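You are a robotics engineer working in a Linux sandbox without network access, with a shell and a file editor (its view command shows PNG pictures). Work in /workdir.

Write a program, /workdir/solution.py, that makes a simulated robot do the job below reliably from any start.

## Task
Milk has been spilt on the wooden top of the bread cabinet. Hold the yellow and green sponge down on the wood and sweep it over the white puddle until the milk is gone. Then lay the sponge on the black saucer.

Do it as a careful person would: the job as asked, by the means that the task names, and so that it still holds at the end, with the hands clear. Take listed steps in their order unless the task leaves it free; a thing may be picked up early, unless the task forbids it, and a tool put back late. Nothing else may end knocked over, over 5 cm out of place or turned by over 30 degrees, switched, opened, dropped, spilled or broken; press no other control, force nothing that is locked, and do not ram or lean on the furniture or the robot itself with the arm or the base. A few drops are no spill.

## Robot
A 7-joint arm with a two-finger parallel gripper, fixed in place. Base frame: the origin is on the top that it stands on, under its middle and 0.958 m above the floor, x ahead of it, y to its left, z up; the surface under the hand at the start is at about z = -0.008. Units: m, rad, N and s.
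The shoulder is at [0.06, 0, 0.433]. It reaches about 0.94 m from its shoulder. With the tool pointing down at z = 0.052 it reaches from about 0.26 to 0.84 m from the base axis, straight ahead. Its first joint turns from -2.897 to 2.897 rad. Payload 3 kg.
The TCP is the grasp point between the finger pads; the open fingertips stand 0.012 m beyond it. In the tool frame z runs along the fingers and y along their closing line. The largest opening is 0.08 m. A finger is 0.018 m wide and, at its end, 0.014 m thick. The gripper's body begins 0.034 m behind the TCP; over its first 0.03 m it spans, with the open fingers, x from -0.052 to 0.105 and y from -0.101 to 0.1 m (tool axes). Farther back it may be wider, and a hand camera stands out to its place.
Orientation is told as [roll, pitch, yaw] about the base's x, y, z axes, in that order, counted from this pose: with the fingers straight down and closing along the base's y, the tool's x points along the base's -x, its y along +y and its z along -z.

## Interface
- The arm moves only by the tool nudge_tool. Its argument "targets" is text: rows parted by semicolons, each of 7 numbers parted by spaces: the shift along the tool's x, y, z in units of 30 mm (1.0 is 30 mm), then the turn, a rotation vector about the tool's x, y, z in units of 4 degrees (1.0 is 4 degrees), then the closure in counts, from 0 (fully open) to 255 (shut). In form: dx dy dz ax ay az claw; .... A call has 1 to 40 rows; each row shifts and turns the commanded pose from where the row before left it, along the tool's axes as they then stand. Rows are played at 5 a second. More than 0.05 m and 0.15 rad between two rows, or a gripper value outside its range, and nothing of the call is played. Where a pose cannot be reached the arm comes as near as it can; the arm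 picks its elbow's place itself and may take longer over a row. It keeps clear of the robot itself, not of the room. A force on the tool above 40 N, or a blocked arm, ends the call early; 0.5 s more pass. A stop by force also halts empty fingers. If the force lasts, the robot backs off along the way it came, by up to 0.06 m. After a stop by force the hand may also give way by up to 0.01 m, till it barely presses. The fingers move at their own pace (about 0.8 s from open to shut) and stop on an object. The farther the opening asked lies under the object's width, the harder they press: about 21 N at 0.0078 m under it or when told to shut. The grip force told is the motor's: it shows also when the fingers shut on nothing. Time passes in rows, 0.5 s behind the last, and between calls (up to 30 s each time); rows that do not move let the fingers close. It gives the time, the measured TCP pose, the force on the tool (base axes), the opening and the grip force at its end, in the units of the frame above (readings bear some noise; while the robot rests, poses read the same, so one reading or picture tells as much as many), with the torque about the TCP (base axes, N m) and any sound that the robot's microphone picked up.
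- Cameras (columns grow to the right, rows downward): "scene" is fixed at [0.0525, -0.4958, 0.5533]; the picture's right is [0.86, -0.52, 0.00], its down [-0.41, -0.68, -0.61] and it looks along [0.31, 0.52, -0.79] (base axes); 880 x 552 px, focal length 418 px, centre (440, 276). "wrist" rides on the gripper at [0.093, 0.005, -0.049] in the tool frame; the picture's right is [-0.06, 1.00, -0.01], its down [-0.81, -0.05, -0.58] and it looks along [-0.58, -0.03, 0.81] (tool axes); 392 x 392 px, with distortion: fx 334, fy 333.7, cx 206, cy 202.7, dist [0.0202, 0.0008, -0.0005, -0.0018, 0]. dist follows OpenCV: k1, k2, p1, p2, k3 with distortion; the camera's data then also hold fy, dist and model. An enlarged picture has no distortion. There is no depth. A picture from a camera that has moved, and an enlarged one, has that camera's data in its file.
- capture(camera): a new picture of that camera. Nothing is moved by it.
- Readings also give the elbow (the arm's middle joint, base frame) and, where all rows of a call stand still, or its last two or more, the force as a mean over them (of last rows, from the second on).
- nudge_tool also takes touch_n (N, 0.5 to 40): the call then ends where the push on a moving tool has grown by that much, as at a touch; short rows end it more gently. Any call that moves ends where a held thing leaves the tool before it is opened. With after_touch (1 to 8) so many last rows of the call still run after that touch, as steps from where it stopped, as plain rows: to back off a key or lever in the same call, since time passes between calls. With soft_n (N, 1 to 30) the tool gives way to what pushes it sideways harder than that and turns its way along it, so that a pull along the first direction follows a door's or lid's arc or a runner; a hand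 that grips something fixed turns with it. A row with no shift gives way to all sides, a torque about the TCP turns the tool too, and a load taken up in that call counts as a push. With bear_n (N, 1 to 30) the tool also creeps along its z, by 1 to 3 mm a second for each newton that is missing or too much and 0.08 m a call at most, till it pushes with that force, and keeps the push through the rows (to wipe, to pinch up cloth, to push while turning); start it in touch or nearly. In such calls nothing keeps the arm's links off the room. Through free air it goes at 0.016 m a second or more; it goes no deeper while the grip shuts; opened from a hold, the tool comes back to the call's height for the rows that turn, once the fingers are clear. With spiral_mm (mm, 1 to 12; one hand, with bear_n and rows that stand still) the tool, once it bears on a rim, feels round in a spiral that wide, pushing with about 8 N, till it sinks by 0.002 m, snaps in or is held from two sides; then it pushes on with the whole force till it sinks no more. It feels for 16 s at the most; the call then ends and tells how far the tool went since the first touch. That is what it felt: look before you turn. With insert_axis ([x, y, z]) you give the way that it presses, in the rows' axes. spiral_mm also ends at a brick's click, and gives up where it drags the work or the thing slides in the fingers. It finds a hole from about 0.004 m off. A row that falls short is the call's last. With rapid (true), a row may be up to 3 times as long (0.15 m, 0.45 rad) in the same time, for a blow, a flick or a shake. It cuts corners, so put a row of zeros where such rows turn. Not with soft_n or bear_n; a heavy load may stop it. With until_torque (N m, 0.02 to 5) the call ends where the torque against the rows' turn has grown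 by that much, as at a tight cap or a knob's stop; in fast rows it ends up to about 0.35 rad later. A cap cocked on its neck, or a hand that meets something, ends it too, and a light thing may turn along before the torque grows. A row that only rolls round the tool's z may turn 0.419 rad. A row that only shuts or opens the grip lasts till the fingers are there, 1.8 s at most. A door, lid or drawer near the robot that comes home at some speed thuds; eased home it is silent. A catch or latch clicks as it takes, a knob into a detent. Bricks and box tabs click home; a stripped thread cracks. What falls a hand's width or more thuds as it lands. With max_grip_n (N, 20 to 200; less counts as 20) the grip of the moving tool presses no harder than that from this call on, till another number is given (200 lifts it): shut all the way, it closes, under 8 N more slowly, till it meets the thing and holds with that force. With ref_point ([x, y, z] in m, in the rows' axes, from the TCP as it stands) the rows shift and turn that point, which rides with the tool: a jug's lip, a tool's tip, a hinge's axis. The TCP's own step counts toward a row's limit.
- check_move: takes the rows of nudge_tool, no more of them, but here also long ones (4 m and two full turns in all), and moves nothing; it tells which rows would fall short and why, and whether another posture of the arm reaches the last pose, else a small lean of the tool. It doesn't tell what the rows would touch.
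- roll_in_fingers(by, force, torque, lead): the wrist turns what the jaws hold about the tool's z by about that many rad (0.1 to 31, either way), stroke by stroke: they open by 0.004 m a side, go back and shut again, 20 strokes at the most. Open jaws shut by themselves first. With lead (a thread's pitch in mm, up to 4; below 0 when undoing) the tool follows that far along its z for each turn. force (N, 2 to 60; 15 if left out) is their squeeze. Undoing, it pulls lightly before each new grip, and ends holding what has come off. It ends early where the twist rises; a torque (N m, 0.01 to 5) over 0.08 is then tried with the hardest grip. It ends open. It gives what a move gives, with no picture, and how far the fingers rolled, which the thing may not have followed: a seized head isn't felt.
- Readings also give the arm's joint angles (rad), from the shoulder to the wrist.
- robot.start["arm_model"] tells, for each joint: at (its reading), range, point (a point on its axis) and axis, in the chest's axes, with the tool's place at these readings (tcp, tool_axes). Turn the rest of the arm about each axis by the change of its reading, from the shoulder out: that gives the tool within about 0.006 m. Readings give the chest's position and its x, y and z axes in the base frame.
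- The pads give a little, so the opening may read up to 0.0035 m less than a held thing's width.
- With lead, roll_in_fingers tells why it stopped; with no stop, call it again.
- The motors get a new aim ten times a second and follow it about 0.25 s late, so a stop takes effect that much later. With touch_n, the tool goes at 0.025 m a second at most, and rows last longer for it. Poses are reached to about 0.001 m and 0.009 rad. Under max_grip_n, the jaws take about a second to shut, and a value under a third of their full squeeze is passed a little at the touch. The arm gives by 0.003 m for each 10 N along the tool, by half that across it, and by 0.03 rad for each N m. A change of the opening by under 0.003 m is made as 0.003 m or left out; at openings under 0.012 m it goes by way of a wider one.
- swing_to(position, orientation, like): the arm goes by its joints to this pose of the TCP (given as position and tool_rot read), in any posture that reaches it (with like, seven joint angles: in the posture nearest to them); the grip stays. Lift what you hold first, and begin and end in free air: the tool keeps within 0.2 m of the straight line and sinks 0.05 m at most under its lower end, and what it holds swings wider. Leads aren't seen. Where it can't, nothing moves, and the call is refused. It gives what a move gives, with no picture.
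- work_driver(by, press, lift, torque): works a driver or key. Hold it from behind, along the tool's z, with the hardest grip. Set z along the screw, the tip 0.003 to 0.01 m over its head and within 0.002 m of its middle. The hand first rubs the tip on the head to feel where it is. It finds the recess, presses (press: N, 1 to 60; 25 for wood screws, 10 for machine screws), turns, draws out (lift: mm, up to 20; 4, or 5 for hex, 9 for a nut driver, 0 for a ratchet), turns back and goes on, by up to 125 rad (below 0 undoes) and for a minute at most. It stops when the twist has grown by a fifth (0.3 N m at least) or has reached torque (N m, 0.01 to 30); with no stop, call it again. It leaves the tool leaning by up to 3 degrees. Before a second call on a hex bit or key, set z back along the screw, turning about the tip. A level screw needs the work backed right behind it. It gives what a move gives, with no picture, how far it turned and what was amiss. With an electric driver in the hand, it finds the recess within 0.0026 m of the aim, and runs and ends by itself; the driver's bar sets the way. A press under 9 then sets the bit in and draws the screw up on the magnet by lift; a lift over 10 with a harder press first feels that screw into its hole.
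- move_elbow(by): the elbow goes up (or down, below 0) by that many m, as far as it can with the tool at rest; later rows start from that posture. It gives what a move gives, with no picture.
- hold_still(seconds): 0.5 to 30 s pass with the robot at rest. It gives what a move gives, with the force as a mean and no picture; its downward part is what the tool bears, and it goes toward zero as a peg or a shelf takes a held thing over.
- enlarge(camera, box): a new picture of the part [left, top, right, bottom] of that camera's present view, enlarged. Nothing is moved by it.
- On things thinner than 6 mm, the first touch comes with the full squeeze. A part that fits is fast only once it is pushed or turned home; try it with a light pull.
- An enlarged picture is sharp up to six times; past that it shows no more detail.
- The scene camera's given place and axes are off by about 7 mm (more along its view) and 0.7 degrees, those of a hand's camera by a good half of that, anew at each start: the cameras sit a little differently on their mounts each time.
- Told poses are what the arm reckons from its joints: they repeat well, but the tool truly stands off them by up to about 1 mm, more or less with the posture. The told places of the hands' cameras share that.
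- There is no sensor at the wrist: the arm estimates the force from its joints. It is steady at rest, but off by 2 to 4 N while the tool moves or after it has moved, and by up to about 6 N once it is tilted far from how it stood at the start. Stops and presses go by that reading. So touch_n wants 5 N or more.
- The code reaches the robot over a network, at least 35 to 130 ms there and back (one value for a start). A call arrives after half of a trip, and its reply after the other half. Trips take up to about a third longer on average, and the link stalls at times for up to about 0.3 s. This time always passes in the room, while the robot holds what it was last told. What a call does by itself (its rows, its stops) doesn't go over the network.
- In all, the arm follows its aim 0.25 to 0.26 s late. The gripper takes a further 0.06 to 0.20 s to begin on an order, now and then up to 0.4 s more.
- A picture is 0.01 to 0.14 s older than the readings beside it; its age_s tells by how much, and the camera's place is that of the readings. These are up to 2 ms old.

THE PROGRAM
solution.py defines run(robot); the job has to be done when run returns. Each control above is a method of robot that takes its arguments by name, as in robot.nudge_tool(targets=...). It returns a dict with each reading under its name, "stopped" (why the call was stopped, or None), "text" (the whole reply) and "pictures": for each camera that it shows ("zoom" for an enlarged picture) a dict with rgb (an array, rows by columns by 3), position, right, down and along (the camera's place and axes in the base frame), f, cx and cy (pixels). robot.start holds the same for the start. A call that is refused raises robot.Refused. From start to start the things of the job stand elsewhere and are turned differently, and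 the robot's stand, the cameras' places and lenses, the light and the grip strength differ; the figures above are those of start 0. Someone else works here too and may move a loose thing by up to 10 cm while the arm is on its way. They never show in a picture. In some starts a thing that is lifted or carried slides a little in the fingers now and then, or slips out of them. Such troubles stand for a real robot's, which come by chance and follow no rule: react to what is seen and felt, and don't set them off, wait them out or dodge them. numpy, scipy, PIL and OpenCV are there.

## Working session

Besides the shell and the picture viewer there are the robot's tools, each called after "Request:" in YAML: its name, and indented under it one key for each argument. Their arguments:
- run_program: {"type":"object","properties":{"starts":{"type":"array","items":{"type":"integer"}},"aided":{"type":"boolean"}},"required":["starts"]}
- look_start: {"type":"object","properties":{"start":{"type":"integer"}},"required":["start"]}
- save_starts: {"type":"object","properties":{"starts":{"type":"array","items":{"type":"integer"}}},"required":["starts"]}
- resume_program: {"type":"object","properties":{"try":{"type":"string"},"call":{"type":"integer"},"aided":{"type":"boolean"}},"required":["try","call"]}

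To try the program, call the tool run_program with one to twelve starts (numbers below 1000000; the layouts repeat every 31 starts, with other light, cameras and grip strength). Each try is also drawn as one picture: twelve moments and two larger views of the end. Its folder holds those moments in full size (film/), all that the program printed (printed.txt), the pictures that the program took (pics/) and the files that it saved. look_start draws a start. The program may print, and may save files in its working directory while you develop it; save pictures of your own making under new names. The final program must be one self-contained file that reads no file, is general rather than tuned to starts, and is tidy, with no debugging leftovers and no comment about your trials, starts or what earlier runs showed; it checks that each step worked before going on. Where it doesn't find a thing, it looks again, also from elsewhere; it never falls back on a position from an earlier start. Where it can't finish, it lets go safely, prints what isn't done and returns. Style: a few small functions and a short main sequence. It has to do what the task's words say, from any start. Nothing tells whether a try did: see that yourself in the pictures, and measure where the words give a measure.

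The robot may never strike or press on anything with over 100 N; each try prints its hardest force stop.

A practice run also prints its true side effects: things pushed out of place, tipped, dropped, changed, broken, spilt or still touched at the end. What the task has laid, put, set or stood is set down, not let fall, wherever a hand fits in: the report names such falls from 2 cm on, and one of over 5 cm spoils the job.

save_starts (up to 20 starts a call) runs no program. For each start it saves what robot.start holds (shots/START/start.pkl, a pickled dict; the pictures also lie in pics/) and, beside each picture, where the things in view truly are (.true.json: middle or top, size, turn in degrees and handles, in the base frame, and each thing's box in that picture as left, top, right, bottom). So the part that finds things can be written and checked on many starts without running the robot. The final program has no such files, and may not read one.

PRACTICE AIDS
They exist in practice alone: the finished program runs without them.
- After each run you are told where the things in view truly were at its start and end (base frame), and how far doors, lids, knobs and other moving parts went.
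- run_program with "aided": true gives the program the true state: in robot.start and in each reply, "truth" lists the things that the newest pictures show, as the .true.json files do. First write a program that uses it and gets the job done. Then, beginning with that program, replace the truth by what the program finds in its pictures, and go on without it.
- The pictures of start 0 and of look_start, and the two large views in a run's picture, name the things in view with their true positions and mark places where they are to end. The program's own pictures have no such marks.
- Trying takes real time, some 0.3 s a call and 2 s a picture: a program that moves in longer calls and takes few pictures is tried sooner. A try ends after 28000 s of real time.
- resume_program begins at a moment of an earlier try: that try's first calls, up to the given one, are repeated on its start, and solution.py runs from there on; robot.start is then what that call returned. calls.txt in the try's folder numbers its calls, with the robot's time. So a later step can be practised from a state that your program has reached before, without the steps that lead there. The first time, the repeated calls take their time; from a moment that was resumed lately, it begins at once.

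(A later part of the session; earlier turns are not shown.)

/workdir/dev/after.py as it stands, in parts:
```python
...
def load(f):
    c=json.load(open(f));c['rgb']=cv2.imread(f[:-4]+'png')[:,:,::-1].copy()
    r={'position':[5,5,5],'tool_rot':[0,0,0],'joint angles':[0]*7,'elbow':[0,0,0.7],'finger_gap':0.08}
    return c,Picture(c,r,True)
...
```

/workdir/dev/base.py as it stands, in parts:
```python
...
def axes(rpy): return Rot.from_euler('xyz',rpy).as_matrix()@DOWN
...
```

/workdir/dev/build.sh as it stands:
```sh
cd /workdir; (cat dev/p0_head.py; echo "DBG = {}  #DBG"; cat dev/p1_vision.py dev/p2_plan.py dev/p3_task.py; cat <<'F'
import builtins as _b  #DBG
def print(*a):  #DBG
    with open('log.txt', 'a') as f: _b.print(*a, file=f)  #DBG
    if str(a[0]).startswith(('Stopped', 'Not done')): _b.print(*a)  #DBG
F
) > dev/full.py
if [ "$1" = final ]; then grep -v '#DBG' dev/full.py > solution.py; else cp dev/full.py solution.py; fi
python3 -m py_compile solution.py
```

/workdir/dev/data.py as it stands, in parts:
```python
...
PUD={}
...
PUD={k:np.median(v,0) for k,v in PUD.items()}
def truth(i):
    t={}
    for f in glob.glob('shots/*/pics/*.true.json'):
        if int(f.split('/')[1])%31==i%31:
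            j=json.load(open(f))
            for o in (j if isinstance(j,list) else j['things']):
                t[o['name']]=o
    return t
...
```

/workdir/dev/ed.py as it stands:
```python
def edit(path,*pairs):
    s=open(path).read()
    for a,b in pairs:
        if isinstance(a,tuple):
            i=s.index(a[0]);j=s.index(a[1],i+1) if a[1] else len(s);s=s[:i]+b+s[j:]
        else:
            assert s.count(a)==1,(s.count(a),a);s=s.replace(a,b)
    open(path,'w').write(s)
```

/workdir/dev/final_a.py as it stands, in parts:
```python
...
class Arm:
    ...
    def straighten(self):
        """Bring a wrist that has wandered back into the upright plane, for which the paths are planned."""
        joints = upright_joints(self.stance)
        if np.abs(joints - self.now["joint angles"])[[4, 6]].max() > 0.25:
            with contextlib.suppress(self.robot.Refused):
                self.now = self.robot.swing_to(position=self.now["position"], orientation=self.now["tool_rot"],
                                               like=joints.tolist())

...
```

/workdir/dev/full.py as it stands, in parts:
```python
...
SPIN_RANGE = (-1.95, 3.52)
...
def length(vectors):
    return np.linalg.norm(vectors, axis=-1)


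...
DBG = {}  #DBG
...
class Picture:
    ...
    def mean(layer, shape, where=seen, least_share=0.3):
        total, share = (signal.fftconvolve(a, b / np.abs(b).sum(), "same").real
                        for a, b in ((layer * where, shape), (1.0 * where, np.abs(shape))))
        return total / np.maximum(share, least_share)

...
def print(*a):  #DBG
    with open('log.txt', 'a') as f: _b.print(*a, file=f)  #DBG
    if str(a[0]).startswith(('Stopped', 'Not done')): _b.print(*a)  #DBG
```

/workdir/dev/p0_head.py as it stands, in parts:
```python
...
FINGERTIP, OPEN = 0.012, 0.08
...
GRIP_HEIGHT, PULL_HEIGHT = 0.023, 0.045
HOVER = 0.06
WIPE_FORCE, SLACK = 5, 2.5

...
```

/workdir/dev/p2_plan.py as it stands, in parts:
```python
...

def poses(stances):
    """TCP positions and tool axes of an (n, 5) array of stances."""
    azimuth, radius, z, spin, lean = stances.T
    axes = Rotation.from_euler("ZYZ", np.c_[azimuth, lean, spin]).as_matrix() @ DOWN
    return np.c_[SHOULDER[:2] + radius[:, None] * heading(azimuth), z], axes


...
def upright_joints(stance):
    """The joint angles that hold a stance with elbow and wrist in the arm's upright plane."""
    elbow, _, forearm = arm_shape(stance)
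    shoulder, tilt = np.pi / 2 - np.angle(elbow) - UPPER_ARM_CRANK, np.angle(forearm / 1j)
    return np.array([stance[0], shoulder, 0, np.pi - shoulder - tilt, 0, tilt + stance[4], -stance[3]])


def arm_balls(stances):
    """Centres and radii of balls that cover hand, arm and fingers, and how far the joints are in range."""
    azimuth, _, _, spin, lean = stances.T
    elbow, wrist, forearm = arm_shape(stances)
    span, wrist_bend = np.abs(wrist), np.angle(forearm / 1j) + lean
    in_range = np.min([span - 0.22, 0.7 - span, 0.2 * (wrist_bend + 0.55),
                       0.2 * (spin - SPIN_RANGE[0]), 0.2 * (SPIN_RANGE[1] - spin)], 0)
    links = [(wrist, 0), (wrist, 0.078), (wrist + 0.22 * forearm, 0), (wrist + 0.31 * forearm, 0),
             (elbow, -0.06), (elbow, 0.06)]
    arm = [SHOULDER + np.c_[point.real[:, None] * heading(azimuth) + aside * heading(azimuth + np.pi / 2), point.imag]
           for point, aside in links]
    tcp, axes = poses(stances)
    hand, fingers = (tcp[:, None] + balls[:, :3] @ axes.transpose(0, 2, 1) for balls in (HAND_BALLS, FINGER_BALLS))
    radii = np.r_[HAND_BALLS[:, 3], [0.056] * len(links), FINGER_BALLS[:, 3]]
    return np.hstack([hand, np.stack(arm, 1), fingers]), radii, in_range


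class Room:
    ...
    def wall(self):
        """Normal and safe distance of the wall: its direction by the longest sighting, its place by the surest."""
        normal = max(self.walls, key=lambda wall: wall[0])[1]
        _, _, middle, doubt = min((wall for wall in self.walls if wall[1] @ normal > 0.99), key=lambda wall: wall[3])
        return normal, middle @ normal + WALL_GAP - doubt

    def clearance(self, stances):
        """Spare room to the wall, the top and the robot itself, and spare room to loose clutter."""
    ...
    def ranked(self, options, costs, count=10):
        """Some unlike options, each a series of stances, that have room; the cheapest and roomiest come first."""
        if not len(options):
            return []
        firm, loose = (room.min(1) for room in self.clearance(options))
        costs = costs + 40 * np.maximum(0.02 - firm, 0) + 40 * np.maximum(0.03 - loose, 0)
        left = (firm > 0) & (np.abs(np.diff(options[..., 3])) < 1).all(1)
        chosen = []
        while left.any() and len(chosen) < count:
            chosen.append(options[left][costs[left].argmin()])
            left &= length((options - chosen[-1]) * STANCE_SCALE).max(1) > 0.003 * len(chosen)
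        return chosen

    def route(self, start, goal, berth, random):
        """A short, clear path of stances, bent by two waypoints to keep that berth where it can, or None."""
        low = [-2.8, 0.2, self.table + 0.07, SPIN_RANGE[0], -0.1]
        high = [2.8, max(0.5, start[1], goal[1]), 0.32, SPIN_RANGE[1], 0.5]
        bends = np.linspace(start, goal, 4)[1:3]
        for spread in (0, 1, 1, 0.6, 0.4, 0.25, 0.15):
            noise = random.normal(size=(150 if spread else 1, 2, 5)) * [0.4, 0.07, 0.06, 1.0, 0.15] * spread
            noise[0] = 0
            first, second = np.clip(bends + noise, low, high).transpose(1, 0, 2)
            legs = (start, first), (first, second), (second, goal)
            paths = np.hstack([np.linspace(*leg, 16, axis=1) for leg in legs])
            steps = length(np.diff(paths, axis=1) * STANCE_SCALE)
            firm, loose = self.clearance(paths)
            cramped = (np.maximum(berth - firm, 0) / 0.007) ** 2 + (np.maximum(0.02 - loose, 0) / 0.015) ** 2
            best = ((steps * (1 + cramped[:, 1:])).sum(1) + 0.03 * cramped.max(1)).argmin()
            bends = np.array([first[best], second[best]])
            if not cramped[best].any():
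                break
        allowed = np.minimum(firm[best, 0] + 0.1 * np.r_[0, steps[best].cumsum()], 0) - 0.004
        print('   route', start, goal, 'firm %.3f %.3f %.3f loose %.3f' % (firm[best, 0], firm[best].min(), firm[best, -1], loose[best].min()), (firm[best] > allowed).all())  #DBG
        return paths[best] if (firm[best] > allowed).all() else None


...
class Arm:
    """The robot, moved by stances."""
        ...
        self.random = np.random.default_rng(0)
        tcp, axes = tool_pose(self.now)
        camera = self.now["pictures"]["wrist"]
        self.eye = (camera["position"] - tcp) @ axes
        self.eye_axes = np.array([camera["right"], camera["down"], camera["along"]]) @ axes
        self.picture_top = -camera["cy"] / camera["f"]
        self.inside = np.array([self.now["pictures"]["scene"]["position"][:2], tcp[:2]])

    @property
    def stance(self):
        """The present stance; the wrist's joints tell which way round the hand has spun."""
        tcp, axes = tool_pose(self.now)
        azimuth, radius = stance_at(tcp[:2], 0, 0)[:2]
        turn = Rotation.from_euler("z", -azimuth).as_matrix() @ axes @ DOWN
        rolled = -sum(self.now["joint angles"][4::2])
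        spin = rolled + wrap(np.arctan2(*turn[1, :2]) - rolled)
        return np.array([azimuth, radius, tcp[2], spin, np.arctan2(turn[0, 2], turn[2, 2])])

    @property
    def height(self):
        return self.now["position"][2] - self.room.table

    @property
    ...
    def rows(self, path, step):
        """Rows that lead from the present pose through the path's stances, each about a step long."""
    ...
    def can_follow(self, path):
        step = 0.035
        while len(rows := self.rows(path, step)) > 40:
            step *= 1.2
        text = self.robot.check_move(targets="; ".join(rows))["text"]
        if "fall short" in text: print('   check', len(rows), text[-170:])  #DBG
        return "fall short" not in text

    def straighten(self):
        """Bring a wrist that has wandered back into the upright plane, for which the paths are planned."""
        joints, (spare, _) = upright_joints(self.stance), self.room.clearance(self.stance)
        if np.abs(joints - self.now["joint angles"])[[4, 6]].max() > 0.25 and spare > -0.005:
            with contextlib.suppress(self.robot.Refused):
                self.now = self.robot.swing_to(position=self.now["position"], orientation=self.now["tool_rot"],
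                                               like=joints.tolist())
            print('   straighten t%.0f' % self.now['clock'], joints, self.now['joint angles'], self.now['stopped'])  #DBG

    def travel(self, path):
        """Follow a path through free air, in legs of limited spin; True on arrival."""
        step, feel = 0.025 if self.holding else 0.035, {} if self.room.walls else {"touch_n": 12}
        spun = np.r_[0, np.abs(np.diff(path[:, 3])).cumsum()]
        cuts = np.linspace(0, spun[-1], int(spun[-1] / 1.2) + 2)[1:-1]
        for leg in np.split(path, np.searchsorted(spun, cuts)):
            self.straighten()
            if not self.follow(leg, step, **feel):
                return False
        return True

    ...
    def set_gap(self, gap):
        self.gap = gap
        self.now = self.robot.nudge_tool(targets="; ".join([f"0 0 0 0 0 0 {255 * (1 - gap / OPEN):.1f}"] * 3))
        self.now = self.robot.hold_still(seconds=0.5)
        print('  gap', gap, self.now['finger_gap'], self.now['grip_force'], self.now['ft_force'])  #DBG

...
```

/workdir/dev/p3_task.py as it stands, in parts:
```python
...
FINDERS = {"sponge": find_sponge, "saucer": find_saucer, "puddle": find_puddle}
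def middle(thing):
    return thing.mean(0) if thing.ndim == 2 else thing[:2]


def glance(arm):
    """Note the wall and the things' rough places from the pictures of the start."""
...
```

Request:
save_starts:
  starts: [227680,50422,568556,875146,138372,297278,428873,149625,552356,122758,583046,316477,572222,832126,695881,186706,107756,593867,583327,652085]

```text
shots/227680: start.pkl, pics/000_scene.true.json, pics/000_wrist.true.json
shots/50422: start.pkl, pics/000_scene.true.json, pics/000_wrist.true.json
shots/568556: start.pkl, pics/000_scene.true.json, pics/000_wrist.true.json
shots/875146: start.pkl, pics/000_scene.true.json, pics/000_wrist.true.json
shots/138372: start.pkl, pics/000_scene.true.json, pics/000_wrist.true.json
shots/297278: start.pkl, pics/000_scene.true.json, pics/000_wrist.true.json
shots/428873: start.pkl, pics/000_scene.true.json, pics/000_wrist.true.json
shots/149625: start.pkl, pics/000_scene.true.json, pics/000_wrist.true.json
shots/552356: start.pkl, pics/000_scene.true.json, pics/000_wrist.true.json
shots/122758: start.pkl, pics/000_scene.true.json, pics/000_wrist.true.json
shots/583046: start.pkl, pics/000_scene.true.json, pics/000_wrist.true.json
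shots/316477: start.pkl, pics/000_scene.true.json, pics/000_wrist.true.json
shots/572222: start.pkl, pics/000_scene.true.json, pics/000_wrist.true.json
shots/832126: start.pkl, pics/000_scene.true.json, pics/000_wrist.true.json
shots/695881: start.pkl, pics/000_scene.true.json, pics/000_wrist.true.json
shots/186706: start.pkl, pics/000_scene.true.json, pics/000_wrist.true.json
shots/107756: start.pkl, pics/000_scene.true.json, pics/000_wrist.true.json
shots/593867: start.pkl, pics/000_scene.true.json, pics/000_wrist.true.json
shots/583327: start.pkl, pics/000_scene.true.json, pics/000_wrist.true.json
shots/652085: start.pkl, pics/000_scene.true.json, pics/000_wrist.true.json
```

```bash
cd /workdir && cat > dev/tst.py <<'E'
exec(open('dev/data.py').read())
exec(open('dev/p2_plan.py').read());exec(open('dev/p3_task.py').read())
TR={k:truth(k) for k in range(31)}
class Rb: pass
for i in sorted((int(x) for x in os.listdir('shots') if int(x)>int(sys.argv[1])),key=lambda i:(i%31,i)):
    r=Rb();r.start=d=pickle.load(open(f'shots/{i}/start.pkl','rb'));a=Arm(r);glance(a);R=a.room
    def e(n):
        v=getattr(R,n)
        if v is None: return ' --'
        t=PUD[i%31] if n=='puddle' else TR[i%31][n]['centre'][:2]
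        return '%3d'%(1000*length(middle(v)-t))
    q=np.array(d['joint angles'])
    print(i%31,i,'az %.2f r %.2f spin %.2f'%tuple(a.stance[[0,1,3]]),'q3 %.1f'%q[2],'firm %.3f'%R.clearance(a.stance)[0],'wall %4.0f %.3f'%(np.degrees(np.arctan2(*R.wall()[0][::-1])),R.wall()[1]) if R.walls else 'nowall         ',*map(e,FINDERS),flush=True)
E
python3 dev/tst.py 1000
```

```text
0 107756 az -1.27 r 0.48 spin 1.27 q3 -0.0 firm 0.132 wall    5 0.469  25  19  18
0 583327 az -1.14 r 0.46 spin 1.15 q3 -0.0 firm 0.136 wall    6 0.450  10  23   9
0 593867 az -1.80 r 0.39 spin 1.80 q3 -0.0 firm 0.083 wall    7 0.449   9   9   1
0 652085 az -0.80 r 0.43 spin 0.80 q3 -0.0 firm 0.077 wall    6 0.468  16  19  20
2 74061 az -0.23 r 0.43 spin 0.23 q3 -1.0 firm 0.087 wall   40 0.485   3  11  --
2 95234 az 1.00 r 0.39 spin -1.00 q3 0.0 firm -0.027 wall   39 0.487   6  11  --
2 247568 az -0.08 r 0.50 spin 0.08 q3 -0.0 firm -0.011 wall   39 0.495   3  14  --
2 562838 az 1.38 r 0.46 spin -1.38 q3 -0.0 firm -0.015 wall   40 0.485  --   9   9
3 65940 az 0.44 r 0.51 spin -0.44 q3 0.0 firm 0.145 wall  137 0.313  10  10  14
3 595296 az 0.22 r 0.50 spin -0.22 q3 0.0 firm 0.133 wall  137 0.314   6   7   7
3 640432 az 0.44 r 0.50 spin -0.44 q3 0.0 firm 0.145 nowall            5   3   7
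3 965777 az 1.34 r 0.45 spin -1.34 q3 0.0 firm 0.053 wall  137 0.321  17  15  19
5 63121 az 0.45 r 0.51 spin -0.45 q3 0.0 firm 0.142 wall  139 0.314   8  10   6
5 434315 az 0.72 r 0.39 spin -0.72 q3 0.0 firm 0.081 wall  138 0.289   8  14   8
5 577473 az 0.73 r 0.44 spin -0.73 q3 0.1 firm 0.096 wall  139 0.307  14   8   5
5 843019 az 0.47 r 0.51 spin -0.47 q3 0.0 firm 0.138 wall  139 0.264  20  39  23
8 53452 az 0.87 r 0.49 spin -0.87 q3 -0.0 firm 0.012 wall   90 0.490   8  19  13
8 406046 az 0.62 r 0.51 spin -0.62 q3 0.0 firm 0.088 wall   89 0.492  22  32  29
8 589318 az -0.33 r 0.39 spin 0.33 q3 -0.0 firm 0.078 wall   90 0.459  11  12  32
8 597905 az -0.26 r 0.43 spin 0.26 q3 -0.7 firm 0.107 wall   90 0.451   7  16  11
16 50422 az -1.02 r 0.52 spin 1.02 q3 -0.0 firm 0.039 wall    4 0.426   7   2   8
16 227680 az -0.65 r 0.35 spin 0.65 q3 0.0 firm 0.033 wall    4 0.416  13  11  17
16 568556 az -0.98 r 0.45 spin 0.98 q3 -0.0 firm 0.050 wall    4 0.411  22  20  20
16 875146 az -1.04 r 0.45 spin 1.04 q3 -0.0 firm 0.073 wall    4 0.422   5   6   0
19 138372 az -0.68 r 0.44 spin 0.68 q3 -0.0 firm -0.025 wall    3 0.416  12   8  12
19 149625 az -1.34 r 0.51 spin 1.34 q3 -0.0 firm 0.140 wall    4 0.405   7   0   8
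19 297278 az -0.76 r 0.44 spin 0.76 q3 -0.0 firm -0.003 wall    4 0.409   5   4   7
19 428873 az -1.38 r 0.53 spin 1.38 q3 -0.0 firm 0.137 wall    4 0.392   6  12  13
21 128857 az 0.41 r 0.43 spin -0.41 q3 0.0 firm 0.106 wall  132 0.259   4   8  14
21 229886 az 1.26 r 0.53 spin -1.26 q3 -0.0 firm -0.048 wall  131 0.272   7  18  14
21 643705 az 0.20 r 0.50 spin -0.20 q3 0.0 firm 0.147 wall  131 0.243  21  44  27
21 965547 az 1.11 r 0.46 spin -1.11 q3 0.0 firm 0.040 wall  131 0.271  18  20  28
24 186706 az -1.50 r 0.42 spin 1.50 q3 -0.0 firm 0.097 wall    6 0.460  12  13   7
24 572222 az -0.52 r 0.38 spin 0.52 q3 -0.0 firm 0.051 wall    6 0.478   7   7  --
24 695881 az -0.66 r 0.44 spin 0.66 q3 -0.0 firm 0.049 wall    6 0.484   4   1  13
24 832126 az -0.19 r 0.35 spin 0.19 q3 -0.0 firm 0.025 wall    7 0.481   5   5   7
25 62025 az 1.03 r 0.45 spin -1.03 q3 0.0 firm 0.017 wall   92 0.495  14  22  15
25 374567 az 0.94 r 0.51 spin -0.94 q3 0.0 firm -0.015 wall   92 0.488  11  24  18
25 518562 az 0.45 r 0.41 spin -0.45 q3 0.0 firm 0.099 wall   92 0.469  34   4   6
25 595101 az 0.18 r 0.50 spin -0.18 q3 -0.0 firm 0.143 wall   92 0.457  28   7   2
25 927204 az 0.57 r 0.51 spin -0.57 q3 0.0 firm 0.105 wall   94 0.448  19   8  11
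26 52168 az 1.67 r 0.49 spin -1.67 q3 -0.0 firm 0.057 wall  142 0.452   6  13  18
26 76689 az 1.78 r 0.49 spin -1.77 q3 -0.4 firm 0.035 wall  141 0.462   6   7   5
26 98730 az 1.79 r 0.56 spin -1.79 q3 -0.4 firm -0.025 wall  142 0.458  12  10  23
26 156359 az 1.91 r 0.51 spin -1.91 q3 -0.4 firm -0.002 wall  141 0.481  15   9  15
26 332067 az 1.60 r 0.52 spin -1.60 q3 -0.3 firm 0.054 wall  142 0.448  18  19  37
26 404173 az 2.01 r 0.51 spin -2.01 q3 -0.3 firm -0.043 wall  142 0.456   4   9  24
26 547455 az 1.41 r 0.49 spin -1.41 q3 0.0 firm 0.085 wall  142 0.452   4   9  20
26 664325 az 2.08 r 0.44 spin 4.20 q3 1.7 firm -0.137 wall  142 0.461   0   1   9
26 837367 az 1.74 r 0.44 spin -1.74 q3 0.5 firm 0.042 wall  141 0.461   5   5  18
26 960468 az 2.21 r 0.44 spin 4.08 q3 1.5 firm -0.112 wall  141 0.479  28  18  16
26 965955 az 1.01 r 0.50 spin -1.01 q3 0.0 firm 0.131 wall  142 0.461   9   9  29
28 41196 az 0.75 r 0.44 spin -0.74 q3 0.0 firm 0.054 wall   93 0.434  14  12  13
28 90424 az 0.41 r 0.46 spin -0.41 q3 0.0 firm 0.117 wall   94 0.429  25  18  15
28 221213 az 1.05 r 0.39 spin -1.05 q3 0.0 firm 0.012 wall   94 0.428  10  11  10
28 427890 az 0.65 r 0.44 spin -0.65 q3 0.0 firm 0.117 wall   94 0.456  37  12  12
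28 443607 az 1.36 r 0.39 spin -1.36 q3 0.0 firm -0.015 wall   94 0.460  12  22  18
29 122758 az -1.90 r 0.44 spin 1.90 q3 -0.0 firm 0.122 wall   -5 0.459   6  11  17
29 316477 az -1.43 r 0.40 spin 1.43 q3 -0.0 firm 0.087 wall   -6 0.463   2   5   8
29 552356 az -1.69 r 0.55 spin 1.69 q3 -0.0 firm 0.149 wall   -6 0.466   8   3   4
29 583046 az -1.36 r 0.47 spin 1.36 q3 -0.0 firm 0.123 wall   -4 0.453  26  21  27
```

Request:
run_program:
  starts: [960468,664325,404173,156359,98730,837367,229886,95234,640432,74061,122758,138372]

```text
start 960468: the program ran to its end; ended at 32 s after 72 calls; force stops 0; side effects: none; picture: runs/040_start960468/film.png
truly, at the start (base frame, m): sponge middle [0.083, 0.3, 0.008]; saucer middle [0.037, 0.615, 0.003], turned 119.0 degrees
truly, at the end (base frame, m): sponge middle [0.083, 0.3, 0.008]; saucer middle [0.037, 0.615, 0.003], turned 119.0 degrees
Stopped: the hand has no room at the sponge.
Not done: wiping up the milk and laying the sponge on the saucer.

start 664325: the program ran to its end; ended at 32 s after 72 calls; force stops 0; side effects: none; picture: runs/040_start664325/film.png
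truly, at the start (base frame, m): sponge middle [0.083, 0.3, 0.008]; saucer middle [0.037, 0.615, 0.003], turned 119.0 degrees
truly, at the end (base frame, m): sponge middle [0.083, 0.3, 0.008]; saucer middle [0.037, 0.615, 0.003], turned 119.0 degrees
Stopped: the hand has no room at the sponge.
Not done: wiping up the milk and laying the sponge on the saucer.

start 404173: the program ran to its end; ended at 115 s after 67 calls; force stops 0; side effects: none; picture: runs/040_start404173/film.png
truly, at the start (base frame, m): sponge middle [0.083, 0.3, 0.008]; saucer middle [0.037, 0.615, 0.003], turned 119.0 degrees
truly, at the end (base frame, m): sponge middle [0.036, 0.615, 0.02]; saucer middle [0.037, 0.615, 0.003], turned 119.0 degrees

start 156359: the program ran to its end; ended at 113 s after 71 calls; force stops 0; side effects: none; picture: runs/040_start156359/film.png
truly, at the start (base frame, m): sponge middle [0.083, 0.3, 0.008]; saucer middle [0.037, 0.615, 0.003], turned 119.0 degrees
truly, at the end (base frame, m): sponge middle [0.036, 0.615, 0.019]; saucer middle [0.037, 0.615, 0.003], turned 119.0 degrees

start 98730: the program ran to its end; ended at 116 s after 66 calls; force stops 0; side effects: none; picture: runs/040_start98730/film.png
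truly, at the start (base frame, m): sponge middle [0.083, 0.3, 0.008]; saucer middle [0.037, 0.615, 0.003], turned 119.0 degrees
truly, at the end (base frame, m): sponge middle [0.039, 0.618, 0.02]; saucer middle [0.037, 0.615, 0.003], turned 119.0 degrees

start 837367: the program ran to its end; ended at 119 s after 68 calls; force stops 0; side effects: none; picture: runs/040_start837367/film.png
truly, at the start (base frame, m): sponge middle [0.083, 0.3, 0.008]; saucer middle [0.037, 0.615, 0.003], turned 119.0 degrees
truly, at the end (base frame, m): sponge middle [0.036, 0.614, 0.02]; saucer middle [0.037, 0.615, 0.003], turned 119.0 degrees

start 229886: the program ran to its end; ended at 94 s after 58 calls; force stops 0; side effects: none; picture: runs/040_start229886/film.png
truly, at the start (base frame, m): sponge middle [0.321, 0.088, 0.007]; saucer middle [0.318, 0.496, 0.001], turned 90.0 degrees
truly, at the end (base frame, m): sponge middle [0.315, 0.504, 0.019]; saucer middle [0.318, 0.496, 0.001], turned 90.0 degrees
truly, parts that move: utensil drawer slides from 0 (shut) to 340 (open) mm: 45.2 at the start, 45.2 to 45.2 on the way, 45.2 at the end

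start 95234: the program ran to its end; ended at 130 s after 72 calls; force stops 0; side effects: none; picture: runs/040_start95234/film.png
truly, at the start (base frame, m): sponge middle [0.044, 0.294, 0.009]; saucer middle [0.304, 0.137, 0.004], turned -20.0 degrees
truly, at the end (base frame, m): sponge middle [0.303, 0.134, 0.02]; saucer middle [0.304, 0.137, 0.004], turned -20.0 degrees

start 640432: the program ran to its end; ended at 135 s after 53 calls; force stops 0; side effects: none; picture: runs/040_start640432/film.png
truly, at the start (base frame, m): sponge middle [0.261, 0.113, 0.012]; saucer middle [0.213, 0.273, 0.006], turned 150.0 degrees
truly, at the end (base frame, m): sponge middle [0.211, 0.277, 0.023]; saucer middle [0.213, 0.273, 0.006], turned 150.0 degrees

start 74061: the program ran to its end; ended at 127 s after 75 calls; force stops 0; side effects: none; picture: runs/040_start74061/film.png
truly, at the start (base frame, m): sponge middle [0.044, 0.294, 0.009]; saucer middle [0.304, 0.137, 0.004], turned -20.0 degrees; bread roll middle [0.517, -0.352, 0.02]; roll basket middle [0.556, -0.398, 0.028], turned -50.0 degrees; bread roll middle [0.591, -0.44, 0.02]
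truly, at the end (base frame, m): sponge middle [0.318, 0.143, 0.023]; saucer middle [0.305, 0.137, 0.004], turned -20.0 degrees

start 122758: the program ran to its end; ended at 113 s after 71 calls; force stops 0; side effects: none; picture: runs/040_start122758/film.png
truly, at the start (base frame, m): sponge middle [0.028, -0.304, 0.011]; saucer middle [0.309, 0.011, 0.005], turned -16.0 degrees; bread roll middle [0.17, -0.701, 0.022]
truly, at the end (base frame, m): sponge middle [0.304, 0.011, 0.022]; saucer middle [0.309, 0.011, 0.005], turned -16.0 degrees

start 138372: the program ran to its end; ended at 105 s after 65 calls; force stops 0; side effects: none; picture: runs/040_start138372/film.png
truly, at the start (base frame, m): sponge middle [0.068, -0.232, 0.014]; saucer middle [0.263, -0.332, 0.009], turned -149.0 degrees
truly, at the end (base frame, m): sponge middle [0.266, -0.333, 0.025]; saucer middle [0.263, -0.332, 0.009], turned -149.0 degrees
```

```bash
cd /workdir; N=$(ls runs | tail -1 | cut -c1-3); echo $N; python3 dev/sum.py $N; python3 dev/drags.py $N; head -14 runs/${N}_start960468/log.txt | cut -c1-200;  head -8 runs/${N}_start404173/log.txt | cut -c1-200
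```

```text
040
74061 pu sa(0.85) wall(0.485>0.490,0.011) sp h h! T5 o6 W(l0.1 f0.021 c1.) d208 d0 sa(0.81) sa(0.83)
95234 pu sa(0.87) sp h h T5 o13 W(l0.05 f0.009 c0.068) d41 d0 sa(0.86) sa(0.76)
98730 pu sa(0.93) sp h T5 o4 W(l0. f0.052 c0.068) d0 sa(0.91) sa(0.88)
122758 pu sa(0.89) wall(0.459>0.466,0.012) sp h! T6 o11 W(l0. f0.052 c0.042) d0 sa(0.88) MOVED sa(0.87) MOVED sa(0.87) MOVED sa(0.91)
138372 pu sa(0.84) sp h T13 o-1 W(l0. f0.052 c0.068) d30 d9 d0 sa(0.53) sa(0.84)
156359 pu sa(0.91) wall(0.481>0.477,0.011) sp h h T5 o11 W(l0. f0.052 c0.068) d0 sa(0.92) sa(0.89)
229886 pu sa(0.80) wall(0.272>0.299,0.013) sp h! T5 o3 W(l0. f0.052 c0.062) d0 sa(0.94) sa(0.82)
404173 pu sa(0.87) wall(0.456>0.474,0.012) sp h T4 o6 W(l0. f0.052 c0.068) d0 sa(0.88) sa(0.88)
640432 pu sa(0.85) sp h! T11 o2 W(l0. f0.052 c0.068) d0 sa(0.89) sa(0.89)
664325 chk chk chk chk chk chk chk chk chk chk NOAP pu chk chk chk chk chk chk chk chk chk chk NOAP sa(0.68) chk chk chk chk chk chk chk chk chk chk NOAP wall(0.461>0.461,0.026) chk chk chk chk chk chk chk chk chk chk NOAP wall(0.461>0.461,0.026) chk chk chk chk chk chk chk chk chk chk NOAP sp chk chk chk chk chk chk chk NOAP chk chk chk chk chk chk chk chk chk chk NOAP NOAP
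837367 pu sa(0.91) sp h h T4 o13 W(l0. f0.052 c1.) d0 sa(0.92) sa(0.89)
960468 chk chk chk chk chk chk chk chk chk chk NOAP pu chk chk chk chk chk chk chk chk chk chk NOAP sa(0.78) chk chk chk chk chk chk chk chk chk chk NOAP wall(0.479>0.479,0.029) chk chk chk chk chk chk chk chk chk chk NOAP wall(0.479>0.479,0.029) chk chk chk chk chk chk chk chk chk chk NOAP sp chk chk chk chk chk chk chk NOAP chk chk chk chk chk chk chk chk chk chk NOAP NOAP
   route [2.205 0.443 0.252 4.078 0.   ] [0.969 0.466 0.244 1.382 0.021] firm -0.112 -0.112 0.137 loose 1.000 True
   check 17  8, 9, 10, 11, 12, 13, 14, 15, 16, 17 (row 3: joint 7 at its end (1 is at the shoulder); short by 0.024 m and 0.105 rad; another posture of the arm reaches the last pose)
   route [2.205 0.443 0.252 4.078 0.   ] [0.978 0.461 0.242 1.233 0.   ] firm -0.112 -0.112 0.134 loose 1.000 True
   check 16 6, 7, 8, 9, 10, 11, 12, 13, 14, 15, 16 (row 3: joint 7 at its end (1 is at the shoulder); short by 0.031 m and 0.14 rad; another posture of the arm reaches the last pose)
   route [2.205 0.443 0.252 4.078 0.   ] [0.932 0.466 0.255 1.393 0.   ] firm -0.112 -0.112 0.137 loose 1.000 True
   check 26 18, 19, 20, 21, 22, 23, 24, 25, 26 (row 5: joint 2, 7 at its end (1 is at the shoulder); short by 0.047 m and 0.017 rad; another posture of the arm reaches the last pose)
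   route [2.205 0.443 0.252 4.078 0.   ] [0.96  0.459 0.247 1.463 0.   ] firm -0.112 -0.112 0.134 loose 1.000 True
   check 19 11, 12, 13, 14, 15, 16, 17, 18, 19 (row 3: joint 2, 7 at its end (1 is at the shoulder); short by 0.035 m and 0.087 rad; another posture of the arm reaches the last pose)
   route [2.205 0.443 0.252 4.078 0.   ] [0.971 0.451 0.255 1.293 0.   ] firm -0.112 -0.112 0.124 loose 1.000 True
   check 16 , 8, 9, 10, 11, 12, 13, 14, 15, 16 (row 3: joint 2, 7 at its end (1 is at the shoulder); short by 0.045 m and 0.157 rad; another posture of the arm reaches the last pose)
   route [2.205 0.443 0.252 4.078 0.   ] [0.95  0.476 0.246 1.282 0.   ] firm -0.112 -0.112 0.141 loose 1.000 True
   check 21 11, 12, 15, 16, 17, 18, 19, 20, 21 (row 3: joint 2, 7 at its end (1 is at the shoulder); short by 0.021 m and 0.105 rad; another posture of the arm reaches the last pose)
   route [2.205 0.443 0.252 4.078 0.   ] [0.998 0.478 0.23  1.299 0.   ] firm -0.112 -0.112 0.132 loose 1.000 True
   check 17  8, 9, 10, 11, 12, 13, 14, 15, 16, 17 (row 3: joint 7 at its end (1 is at the shoulder); short by 0.015 m and 0.087 rad; another posture of the arm reaches the last pose)
   route [ 2.01   0.507  0.2   -2.01   0.   ] [ 1.449  0.478  0.262 -1.741  0.   ] firm -0.043 -0.043 0.042 loose 1.000 True
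  t3 8 {} [ 1.586  0.402  0.225 -1.136 -0.016] F [-0.8, 1.1, -1.4] g 0.08 0.0 q [ 2.  -0.  -0.4  2.7  0.   0.4  1.1]  []
  t6 8 {} [ 1.357  0.394  0.24  -0.849  0.004] F [0.8, -1.2, -0.7] g 0.08 0.1 q [ 2.  -0.1 -0.6  2.7 -0.1  0.5  0.9]  []
  t8 8 {} [ 1.451  0.477  0.262 -1.737 -0.004] F [-0.2, -0.5, -1.1] g 0.08 0.1 q [ 2.   0.1 -0.6  2.5  0.1  0.6  1.7]  []
   wall [-0.784  0.621] 0.4563508456926464 1
locate puddle [0.249 0.442] -> [0.241 0.444] 
clutter 29 0.22930611651321575
   route [ 1.451  0.477  0.262 -1.737 -0.004] [ 1.653  0.532  0.197 -0.63   0.   ] firm 0.043 0.036 0.036 loose 1.000 True
```

```bash
cd /workdir && cat > dev/trow.py <<'E'
exec(open('dev/data.py').read())
exec(open('dev/p2_plan.py').read());exec(open('dev/p3_task.py').read())
class Rb: pass
r=Rb();r.start=d=pickle.load(open('shots/960468/start.pkl','rb'));a=Arm(r)
print(d['text'][:900])
p=a.room.route(a.stance,np.array([0.969,0.466,0.244,1.382,0.021]),0.015,a.random)
print(p[::4]);R=a.rows(p,0.035);print(len(R));print('\n'.join(R[:8]))
E
python3 dev/trow.py; grep -n "def rows" -A 20 solution.py | head -30
```

```text
clock: 0.0
position: [-0.2028, 0.357, 0.2517]
tool_rot: [0.0, 0.0, 0.0]
ft_force: [0.0, 0.0, 0.0]
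wrist_torque: [0.0, 0.0, 0.0]
finger_gap: 0.0801
grip_force: 0.1
joint angles: [0.639, 0.632, 1.494, 2.517, -0.935, 0.822, -3.424]
elbow: [0.165, 0.18, 0.6841]
chest position: [-0.0001, -0.0002, 0.4329]
chest axes: [[1.0, 0.0, 0.0], [0.0, 1.0, 0.0], [0.0, 0.0, 1.0]]
   route [2.205 0.443 0.252 4.078 0.   ] [0.969 0.466 0.244 1.382 0.021] firm -0.112 -0.112 0.137 loose 1.000 True
[[ 2.205  0.443  0.252  4.078  0.   ]
 [ 1.994  0.453  0.264  2.492 -0.018]
 [ 1.783  0.463  0.277  0.905 -0.037]
 [ 1.572  0.473  0.289 -0.681 -0.055]
 [ 1.414  0.48   0.299 -1.871 -0.069]
 [ 1.336  0.486  0.287 -1.365  0.011]
 [ 1.257  0.491  0.274 -0.858  0.091]
 [ 1.178  0.496  0.262 -0.352  0.172]
 [ 1.119  0.5    0.253  0.028  0.232]
 [ 1.079  0.491  0.251  0.389  0.176]
 [ 1.039  0.482  0.248  0.75   0.119]
 [ 0.999  0.473  0.246  1.111  0.063]]
90
-0.1446 0.1302 -0.0259 -0.0127 0.0102 1.5967 0.0000
-0.1313 0.1439 -0.0259 -0.0118 0.0113 1.5967 0.0000
-0.1167 0.1564 -0.0258 -0.0108 0.0123 1.5967 0.0000
-0.1009 0.1673 -0.0258 -0.0097 0.0132 1.5967 0.0000
-0.0841 0.1766 -0.0258 -0.0086 0.0139 1.5967 0.0000
-0.0664 0.1843 -0.0258 -0.0074 0.0146 1.5967 0.0000
-0.0480 0.1902 -0.0258 -0.0061 0.0152 1.5967 0.0000
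-0.0292 0.1942 -0.0257 -0.0048 0.0157 1.5967 0.0000
551:    def rows(self, path, step):
552-        """Rows that lead from the present pose through the path's stances, each about a step long."""
553-        path = np.vstack([self.stance, path])
554-        change = np.abs(np.diff(path, axis=0))
555-        shift = length(np.c_[change[:, 0] * np.maximum(path[1:, 1], path[:-1, 1]), change[:, 1:3]])
556-        turn = np.hypot(np.maximum(np.abs(np.diff(path[:, 0] + path[:, 3])), change[:, 3]), change[:, 4])
557-        progress = np.r_[0, (np.maximum(shift, turn / 3.2) / step + 1e-9).cumsum()]
558-        ticks = np.linspace(0, progress[-1], int(progress[-1]) + 2)
559-        tcp, axes = poses(np.array([np.interp(ticks, progress, column) for column in path.T]).T)
560-        tcp[0], axes[0] = tool_pose(self.now)
561-        shifts = np.einsum("ni,nij->nj", np.diff(tcp, axis=0), axes[:-1]) / 0.03
562-        turns = Rotation.from_matrix(axes[:-1].transpose(0, 2, 1) @ axes[1:]).as_rotvec(degrees=True) / 4
563-        claw = 255 * (1 - self.gap / OPEN)
564-        rows = []
565-        for row in np.c_[shifts, turns]:
566-            parts = int(max(length(row[:3]) / 1.6, length(row[3:]) / 2.1)) + 1
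567-            rows += [" ".join(f"{value:.4f}" for value in (*row / parts, claw))] * parts
568-        return rows
569-
570-    def follow(self, path, step=0.035, **feel):
571-        """Move through the stances; True if nothing stopped the arm or held it short."""
```

```bash
cd /workdir && python3 - <<'E'
import sys; sys.path.insert(0,'dev')
from ed import edit
edit('dev/p0_head.py',("HOVER = 0.06\n","HOVER, STRIDE = 0.06, 0.035\n"))
edit('dev/p2_plan.py',
 ("            best = ((steps * (1 + cramped[:, 1:])).sum(1) + 0.03 * cramped.max(1)).argmin()\n",
  "            best = ((steps * (1 + (cramped[:, 1:] + cramped[:, :-1]) / 2)).sum(1) + 0.03 * cramped.max(1)).argmin()\n"),
 ('''        shifts = np.einsum("ni,nij->nj", np.diff(tcp, axis=0), axes[:-1]) / 0.03
        turns = Rotation.from_matrix(axes[:-1].transpose(0, 2, 1) @ axes[1:]).as_rotvec(degrees=True) / 4
        claw = 255 * (1 - self.gap / OPEN)
        rows = []
        for row in np.c_[shifts, turns]:
            parts = int(max(length(row[:3]) / 1.6, length(row[3:]) / 2.1)) + 1
            rows += [" ".join(f"{value:.4f}" for value in (*row / parts, claw))] * parts
        return rows
''','''        shifts = np.einsum("ni,nij->nj", np.diff(tcp, axis=0), axes[:-1])
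        turns = Rotation.from_matrix(axes[:-1].transpose(0, 2, 1) @ axes[1:]).as_rotvec()
        rows = []
        for shift, turn in zip(shifts, turns):
            parts = int(max(length(shift), length(turn) / 3.2) / (1.3 * max(step, STRIDE))) + 1
            row = *shift / parts / 0.03, *np.degrees(turn) / parts / 4, self.claw
            rows += [" ".join(f"{value:.4f}" for value in row)] * parts
        return rows
'''),
 ("def follow(self, path, step=0.035, **feel):","def follow(self, path, step=STRIDE, **feel):"),
 ('''        step = 0.035
        while len(rows := self.rows(path, step)) > 40:
            step *= 1.2
        text = self.robot.check_move(targets="; ".join(rows))["text"]
''','''        """Whether the robot's own check finds the whole path in reach."""
        step = STRIDE
        while len(rows := self.rows(path, step)) > 40:
            step *= 1.2
        try:
            text = self.robot.check_move(targets="; ".join(rows))["text"]
        except self.robot.Refused:
            print('   check refused')  #DBG
            return False
'''),
 ("0.025 if self.holding else 0.035,","0.025 if self.holding else STRIDE,"),
 ('''    @property
    def holding(self):
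''','''    @property
    def claw(self):
        return 255 * (1 - self.gap / OPEN)

    @property
    def holding(self):
'''),
 ('''[f"0 0 0 0 0 0 {255 * (1 - gap / OPEN):.1f}"]''','''[f"0 0 0 0 0 0 {self.claw:.4f}"]'''))
E
sh dev/build.sh; python3 dev/trow.py | tail -24
```

```text
chest position: [-0.0001, -0.0002, 0.4329]
chest axes: [[1.0, 0.0, 0.0], [0.0, 1.0, 0.0], [0.0, 0.0, 1.0]]
   route [2.205 0.443 0.252 4.078 0.   ] [0.969 0.466 0.244 1.382 0.021] firm -0.112 -0.112 0.137 loose 1.000 True
[[ 2.205  0.443  0.252  4.078  0.   ]
 [ 2.147  0.448  0.252  3.541 -0.013]
 [ 2.089  0.452  0.253  3.004 -0.027]
 [ 2.031  0.456  0.254  2.468 -0.04 ]
 [ 1.988  0.459  0.254  2.065 -0.05 ]
 [ 1.819  0.457  0.267  1.674 -0.063]
 [ 1.651  0.454  0.28   1.282 -0.077]
 [ 1.482  0.452  0.293  0.89  -0.09 ]
 [ 1.356  0.45   0.302  0.596 -0.1  ]
 [ 1.253  0.454  0.287  0.806 -0.068]
 [ 1.15   0.459  0.271  1.015 -0.035]
 [ 1.046  0.463  0.256  1.225 -0.003]]
46
-0.1142 0.1162 -0.0046 -0.0279 0.0225 1.5960 0.0000
-0.1022 0.1272 -0.0045 -0.0258 0.0250 1.5960 0.0000
-0.0891 0.1371 -0.0045 -0.0235 0.0272 1.5960 0.0000
-0.0751 0.1456 -0.0044 -0.0209 0.0292 1.5960 0.0000
-0.0602 0.1526 -0.0043 -0.0182 0.0310 1.5960 0.0000
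-0.0447 0.1582 -0.0043 -0.0154 0.0325 1.5960 0.0000
-0.0287 0.1621 -0.0042 -0.0124 0.0338 1.5960 0.0000
-0.0123 0.1645 -0.0041 -0.0094 0.0348 1.5960 0.0000
```

```bash
cd /workdir && python3 - <<'E'
import sys; sys.path.insert(0,'dev')
from ed import edit
edit('dev/p2_plan.py',
 ('''def poses(stances):
''','''def spin_margin(stances):
    return np.ptp(SPIN_RANGE) / 2 - np.abs(stances[..., 3] - np.mean(SPIN_RANGE))


def poses(stances):
'''),
 ('''    azimuth, _, _, spin, lean = stances.T
    elbow, wrist, forearm''','''    azimuth, *_, lean = stances.T
    elbow, wrist, forearm'''),
 ("and how far the joints are in range.","and how far elbow and wrist are in range."),
 ('''    in_range = np.min([span - 0.22, 0.7 - span, 0.2 * (wrist_bend + 0.55),
                       0.2 * (spin - SPIN_RANGE[0]), 0.2 * (SPIN_RANGE[1] - spin)], 0)
''','''    in_range = np.min([span - 0.22, 0.7 - span, 0.2 * (wrist_bend + 0.55)], 0)
'''),
 ('''        costs = costs + 40 * np.maximum(0.02 - firm, 0)''','''        firm = np.minimum(firm, 0.2 * spin_margin(options).min(1))
        costs = costs + 40 * np.maximum(0.02 - firm, 0)'''),
 ('''        joints, (spare, _) = upright_joints(self.stance), self.room.clearance(self.stance)
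        if np.abs(joints - self.now["joint angles"])[[4, 6]].max() > 0.25 and spare > -0.005:
''','''        joints = upright_joints(self.stance)
        if np.abs(joints - self.now["joint angles"])[[4, 6]].max() > 0.25 and spin_margin(self.stance) > 0:
'''))
E
sh dev/build.sh; sed -i 's/^print(d\[.text.\].*/glance(a)/; s/^print(p\[::4\])/print(np.c_[p,a.room.clearance(p)[0]][::3])/; s/R\[:8\]/R[:2]/' dev/trow.py; python3 dev/trow.py
```

```text
   route [2.205 0.443 0.252 4.078 0.   ] [0.969 0.466 0.244 1.382 0.021] firm -0.019 -0.019 0.137 loose 1.000 True
[[ 2.205  0.443  0.252  4.078  0.    -0.019]
 [ 2.109  0.444  0.254  3.966  0.001  0.004]
 [ 2.013  0.444  0.256  3.855  0.001  0.018]
 [ 1.917  0.445  0.258  3.743  0.002  0.035]
 [ 1.821  0.445  0.26   3.632  0.002  0.06 ]
 [ 1.725  0.445  0.262  3.52   0.003  0.074]
 [ 1.656  0.446  0.262  3.31  -0.     0.076]
 [ 1.553  0.447  0.263  2.995 -0.005  0.08 ]
 [ 1.45   0.448  0.264  2.68  -0.009  0.086]
 [ 1.347  0.45   0.264  2.365 -0.013  0.092]
 [ 1.244  0.451  0.265  2.051 -0.018  0.1  ]
 [ 1.194  0.452  0.264  1.908 -0.017  0.105]
 [ 1.146  0.455  0.259  1.795 -0.009  0.11 ]
 [ 1.097  0.458  0.255  1.683 -0.001  0.116]
 [ 1.049  0.461  0.251  1.57   0.008  0.123]
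 [ 1.001  0.464  0.247  1.457  0.016  0.131]]
36
-0.6085 0.4338 -0.0357 0.0035 -0.0026 1.5650 0.0000
-0.5823 0.4690 -0.0357 0.0035 -0.0026 1.5650 0.0000
```

Request:
run_program:
  starts: [960468,664325,404173,229886]

```text
start 960468: the program ran to its end; ended at 115 s after 67 calls; force stops 0; side effects: none; picture: runs/041_start960468/film.png
truly, at the start (base frame, m): sponge middle [0.083, 0.3, 0.008]; saucer middle [0.037, 0.615, 0.003], turned 119.0 degrees
truly, at the end (base frame, m): sponge middle [0.035, 0.618, 0.019]; saucer middle [0.037, 0.615, 0.003], turned 119.0 degrees

start 664325: the program ran to its end; ended at 120 s after 69 calls; force stops 0; side effects: none; picture: runs/041_start664325/film.png
truly, at the start (base frame, m): sponge middle [0.083, 0.3, 0.008]; saucer middle [0.037, 0.615, 0.003], turned 119.0 degrees
truly, at the end (base frame, m): sponge middle [0.036, 0.613, 0.019]; saucer middle [0.037, 0.615, 0.003], turned 119.0 degrees

start 404173: the program ran to its end; ended at 112 s after 67 calls; force stops 0; side effects: none; picture: runs/041_start404173/film.png
truly, at the start (base frame, m): sponge middle [0.083, 0.3, 0.008]; saucer middle [0.037, 0.615, 0.003], turned 119.0 degrees
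truly, at the end (base frame, m): sponge middle [0.037, 0.616, 0.019]; saucer middle [0.037, 0.615, 0.003], turned 119.0 degrees

start 229886: the program ran to its end; ended at 91 s after 60 calls; force stops 0; side effects: none; picture: runs/041_start229886/film.png
truly, at the start (base frame, m): sponge middle [0.321, 0.088, 0.007]; saucer middle [0.318, 0.496, 0.001], turned 90.0 degrees
truly, at the end (base frame, m): sponge middle [0.315, 0.506, 0.02]; saucer middle [0.318, 0.496, 0.001], turned 90.0 degrees
truly, parts that move: utensil drawer slides from 0 (shut) to 340 (open) mm: 45.2 at the start, 45.2 to 45.2 on the way, 45.2 at the end
```

```bash
cd /workdir; N=$(ls runs | tail -1 | cut -c1-3); echo $N; python3 dev/sum.py $N; for s in 960468 664325 404173 229886; do echo; head -9 runs/${N}_start$s/log.txt | cut -c1-200; done
```

```text
041
229886 pu sa(0.82) wall(0.272>0.299,0.013) sp h h! T5 o12 W(l0. f0.052 c0.062) d0 sa(0.95) sa(0.82)
404173 pu sa(0.87) wall(0.456>0.475,0.012) sp h T5 o7 W(l0. f0.052 c0.068) d0 sa(0.90) sa(0.89)
664325 pu sa(0.92) sp h h T4 o15 W(l0. f0.052 c1.) d0 sa(0.92) sa(0.89)
960468 pu sa(0.94) sp h h T4 o13 W(l0. f0.052 c1.) d0 sa(0.91) sa(0.94)

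   route [2.205 0.443 0.252 4.078 0.   ] [0.969 0.466 0.244 1.382 0.021] firm -0.019 -0.019 0.137 loose 1.000 True
  t5 14 {} [1.58  0.439 0.268 3.225 0.064] F [-1.2, 2.4, -0.6] g 0.0801 0.1 q [-0.   0.5  1.6  2.5 -0.7  0.8 -2.8]  []
   straighten t8 [ 1.58  -0.011  0.     2.552  0.     0.665 -3.225] [1.367, -0.01, 0.215, 2.548, 0.0, 0.672, -3.222] None
  t11 11 {} [1.29  0.444 0.253 2.363 0.07 ] F [-1.2, 1.6, -0.6] g 0.0801 0.0 q [ 1.2  0.   0.1  2.5 -0.   0.6 -2.4]  []
  t14 12 {} [0.968 0.465 0.244 1.38  0.02 ] F [-1.4, 2.0, 0.9] g 0.0801 0.1 q [ 1.   0.1 -0.1  2.5  0.   0.6 -1.4]  []
   wall [-0.782  0.624] 0.4468912226717823 2
locate puddle [0.222 0.46 ] -> [0.246 0.437] 
clutter 0 inf
   route [0.968 0.465 0.244 1.38  0.02 ] [1.551 0.551 0.186 0.374 0.   ] firm 0.137 0.068 0.068 loose 1.000 True

   route [ 2.081  0.436  0.294  4.205 -0.002] [0.928 0.456 0.244 1.423 0.021] firm 0.001 0.001 0.137 loose 1.000 True
  t4 12 {} [1.663 0.446 0.273 3.3   0.032] F [0.2, -1.1, 0.4] g 0.08 0.1 q [ 0.1  0.5  1.6  2.5 -0.7  0.8 -2.8]  []
   straighten t8 [ 1.663 -0.015  0.     2.548  0.     0.64  -3.3  ] [1.391, -0.016, 0.272, 2.546, 0.007, 0.641, -3.3] None
  t10 11 {} [1.366 0.456 0.264 2.404 0.024] F [0.4, -1.0, -0.3] g 0.08 0.1 q [ 1.2  0.   0.2  2.5 -0.   0.6 -2.4]  []
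  t13 13 {} [0.928 0.457 0.244 1.42  0.017] F [0.7, 0.5, -0.6] g 0.08 0.1 q [ 1.   0.1 -0.1  2.5  0.   0.5 -1.4]  []
   wall [-0.79   0.613] 0.43380645547766516 2
locate puddle [0.231 0.449] -> [0.246 0.438] 
clutter 0 inf
   route [0.928 0.457 0.244 1.42  0.017] [1.531 0.532 0.187 0.394 0.   ] firm 0.137 0.069 0.069 loose 1.000 True

   route [ 2.01   0.507  0.2   -2.01   0.   ] [ 1.449  0.478  0.262 -1.741  0.   ] firm -0.043 -0.043 0.080 loose 1.000 True
  t4 9 {} [ 1.447  0.478  0.262 -1.737 -0.   ] F [-1.3, 0.7, -1.2] g 0.08 0.0 q [ 2.   0.1 -0.5  2.5  0.1  0.6  1.7]  []
   wall [-0.784  0.621] 0.4563508456926464 1
locate puddle [0.249 0.442] -> [0.241 0.444] 
clutter 29 0.22929664308763742
   route [ 1.447  0.478  0.262 -1.737 -0.   ] [ 1.653  0.532  0.197 -0.63   0.   ] firm 0.080 0.036 0.036 loose 1.000 True
  t7 12 {} [ 1.653  0.532  0.197 -0.634  0.004] F [-0.6, 1.0, -0.6] g 0.08 0.1 q [ 2.   0.4 -0.3  2.3  0.2  0.5  0.5]  []
   wall [-0.784  0.621] 0.4563508456926464 1
locate saucer [0.046 0.614] -> [0.036 0.612] [0.869 0.036 0.612 0.876 0.996 0.885]

   route [ 1.261  0.525  0.268 -1.261  0.   ] [ 0.816  0.47   0.278 -1.286  0.006] firm -0.048 -0.048 0.130 loose 1.000 True
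  t3 7 {} [ 0.816  0.471  0.278 -1.289  0.009] F [-0.1, -0.8, 0.7] g 0.0799 0.0 q [ 1.   0.  -0.2  2.5  0.   0.6  1.3]  []
   wall [-0.659  0.752] 0.2718921214684394 1
locate puddle [0.457 0.286] -> [0.454 0.302] 
clutter 37 0.21620759996904895
   route [ 0.816  0.471  0.278 -1.289  0.009] [ 1.133  0.481  0.206 -0.791  0.   ] firm 0.130 0.018 0.018 loose 1.000 True
  t6 8 {} [ 1.134  0.481  0.205 -0.79  -0.004] F [0.6, -0.4, -0.9] g 0.0799 0.1 q [ 1.1  0.2  0.   2.5 -0.   0.4  0.8]  []
   wall [-0.659  0.752] 0.2718921214684394 1
locate saucer [0.314 0.478] -> [0.304 0.492] [0.817 0.304 0.492 0.824 0.996 0.689]
```

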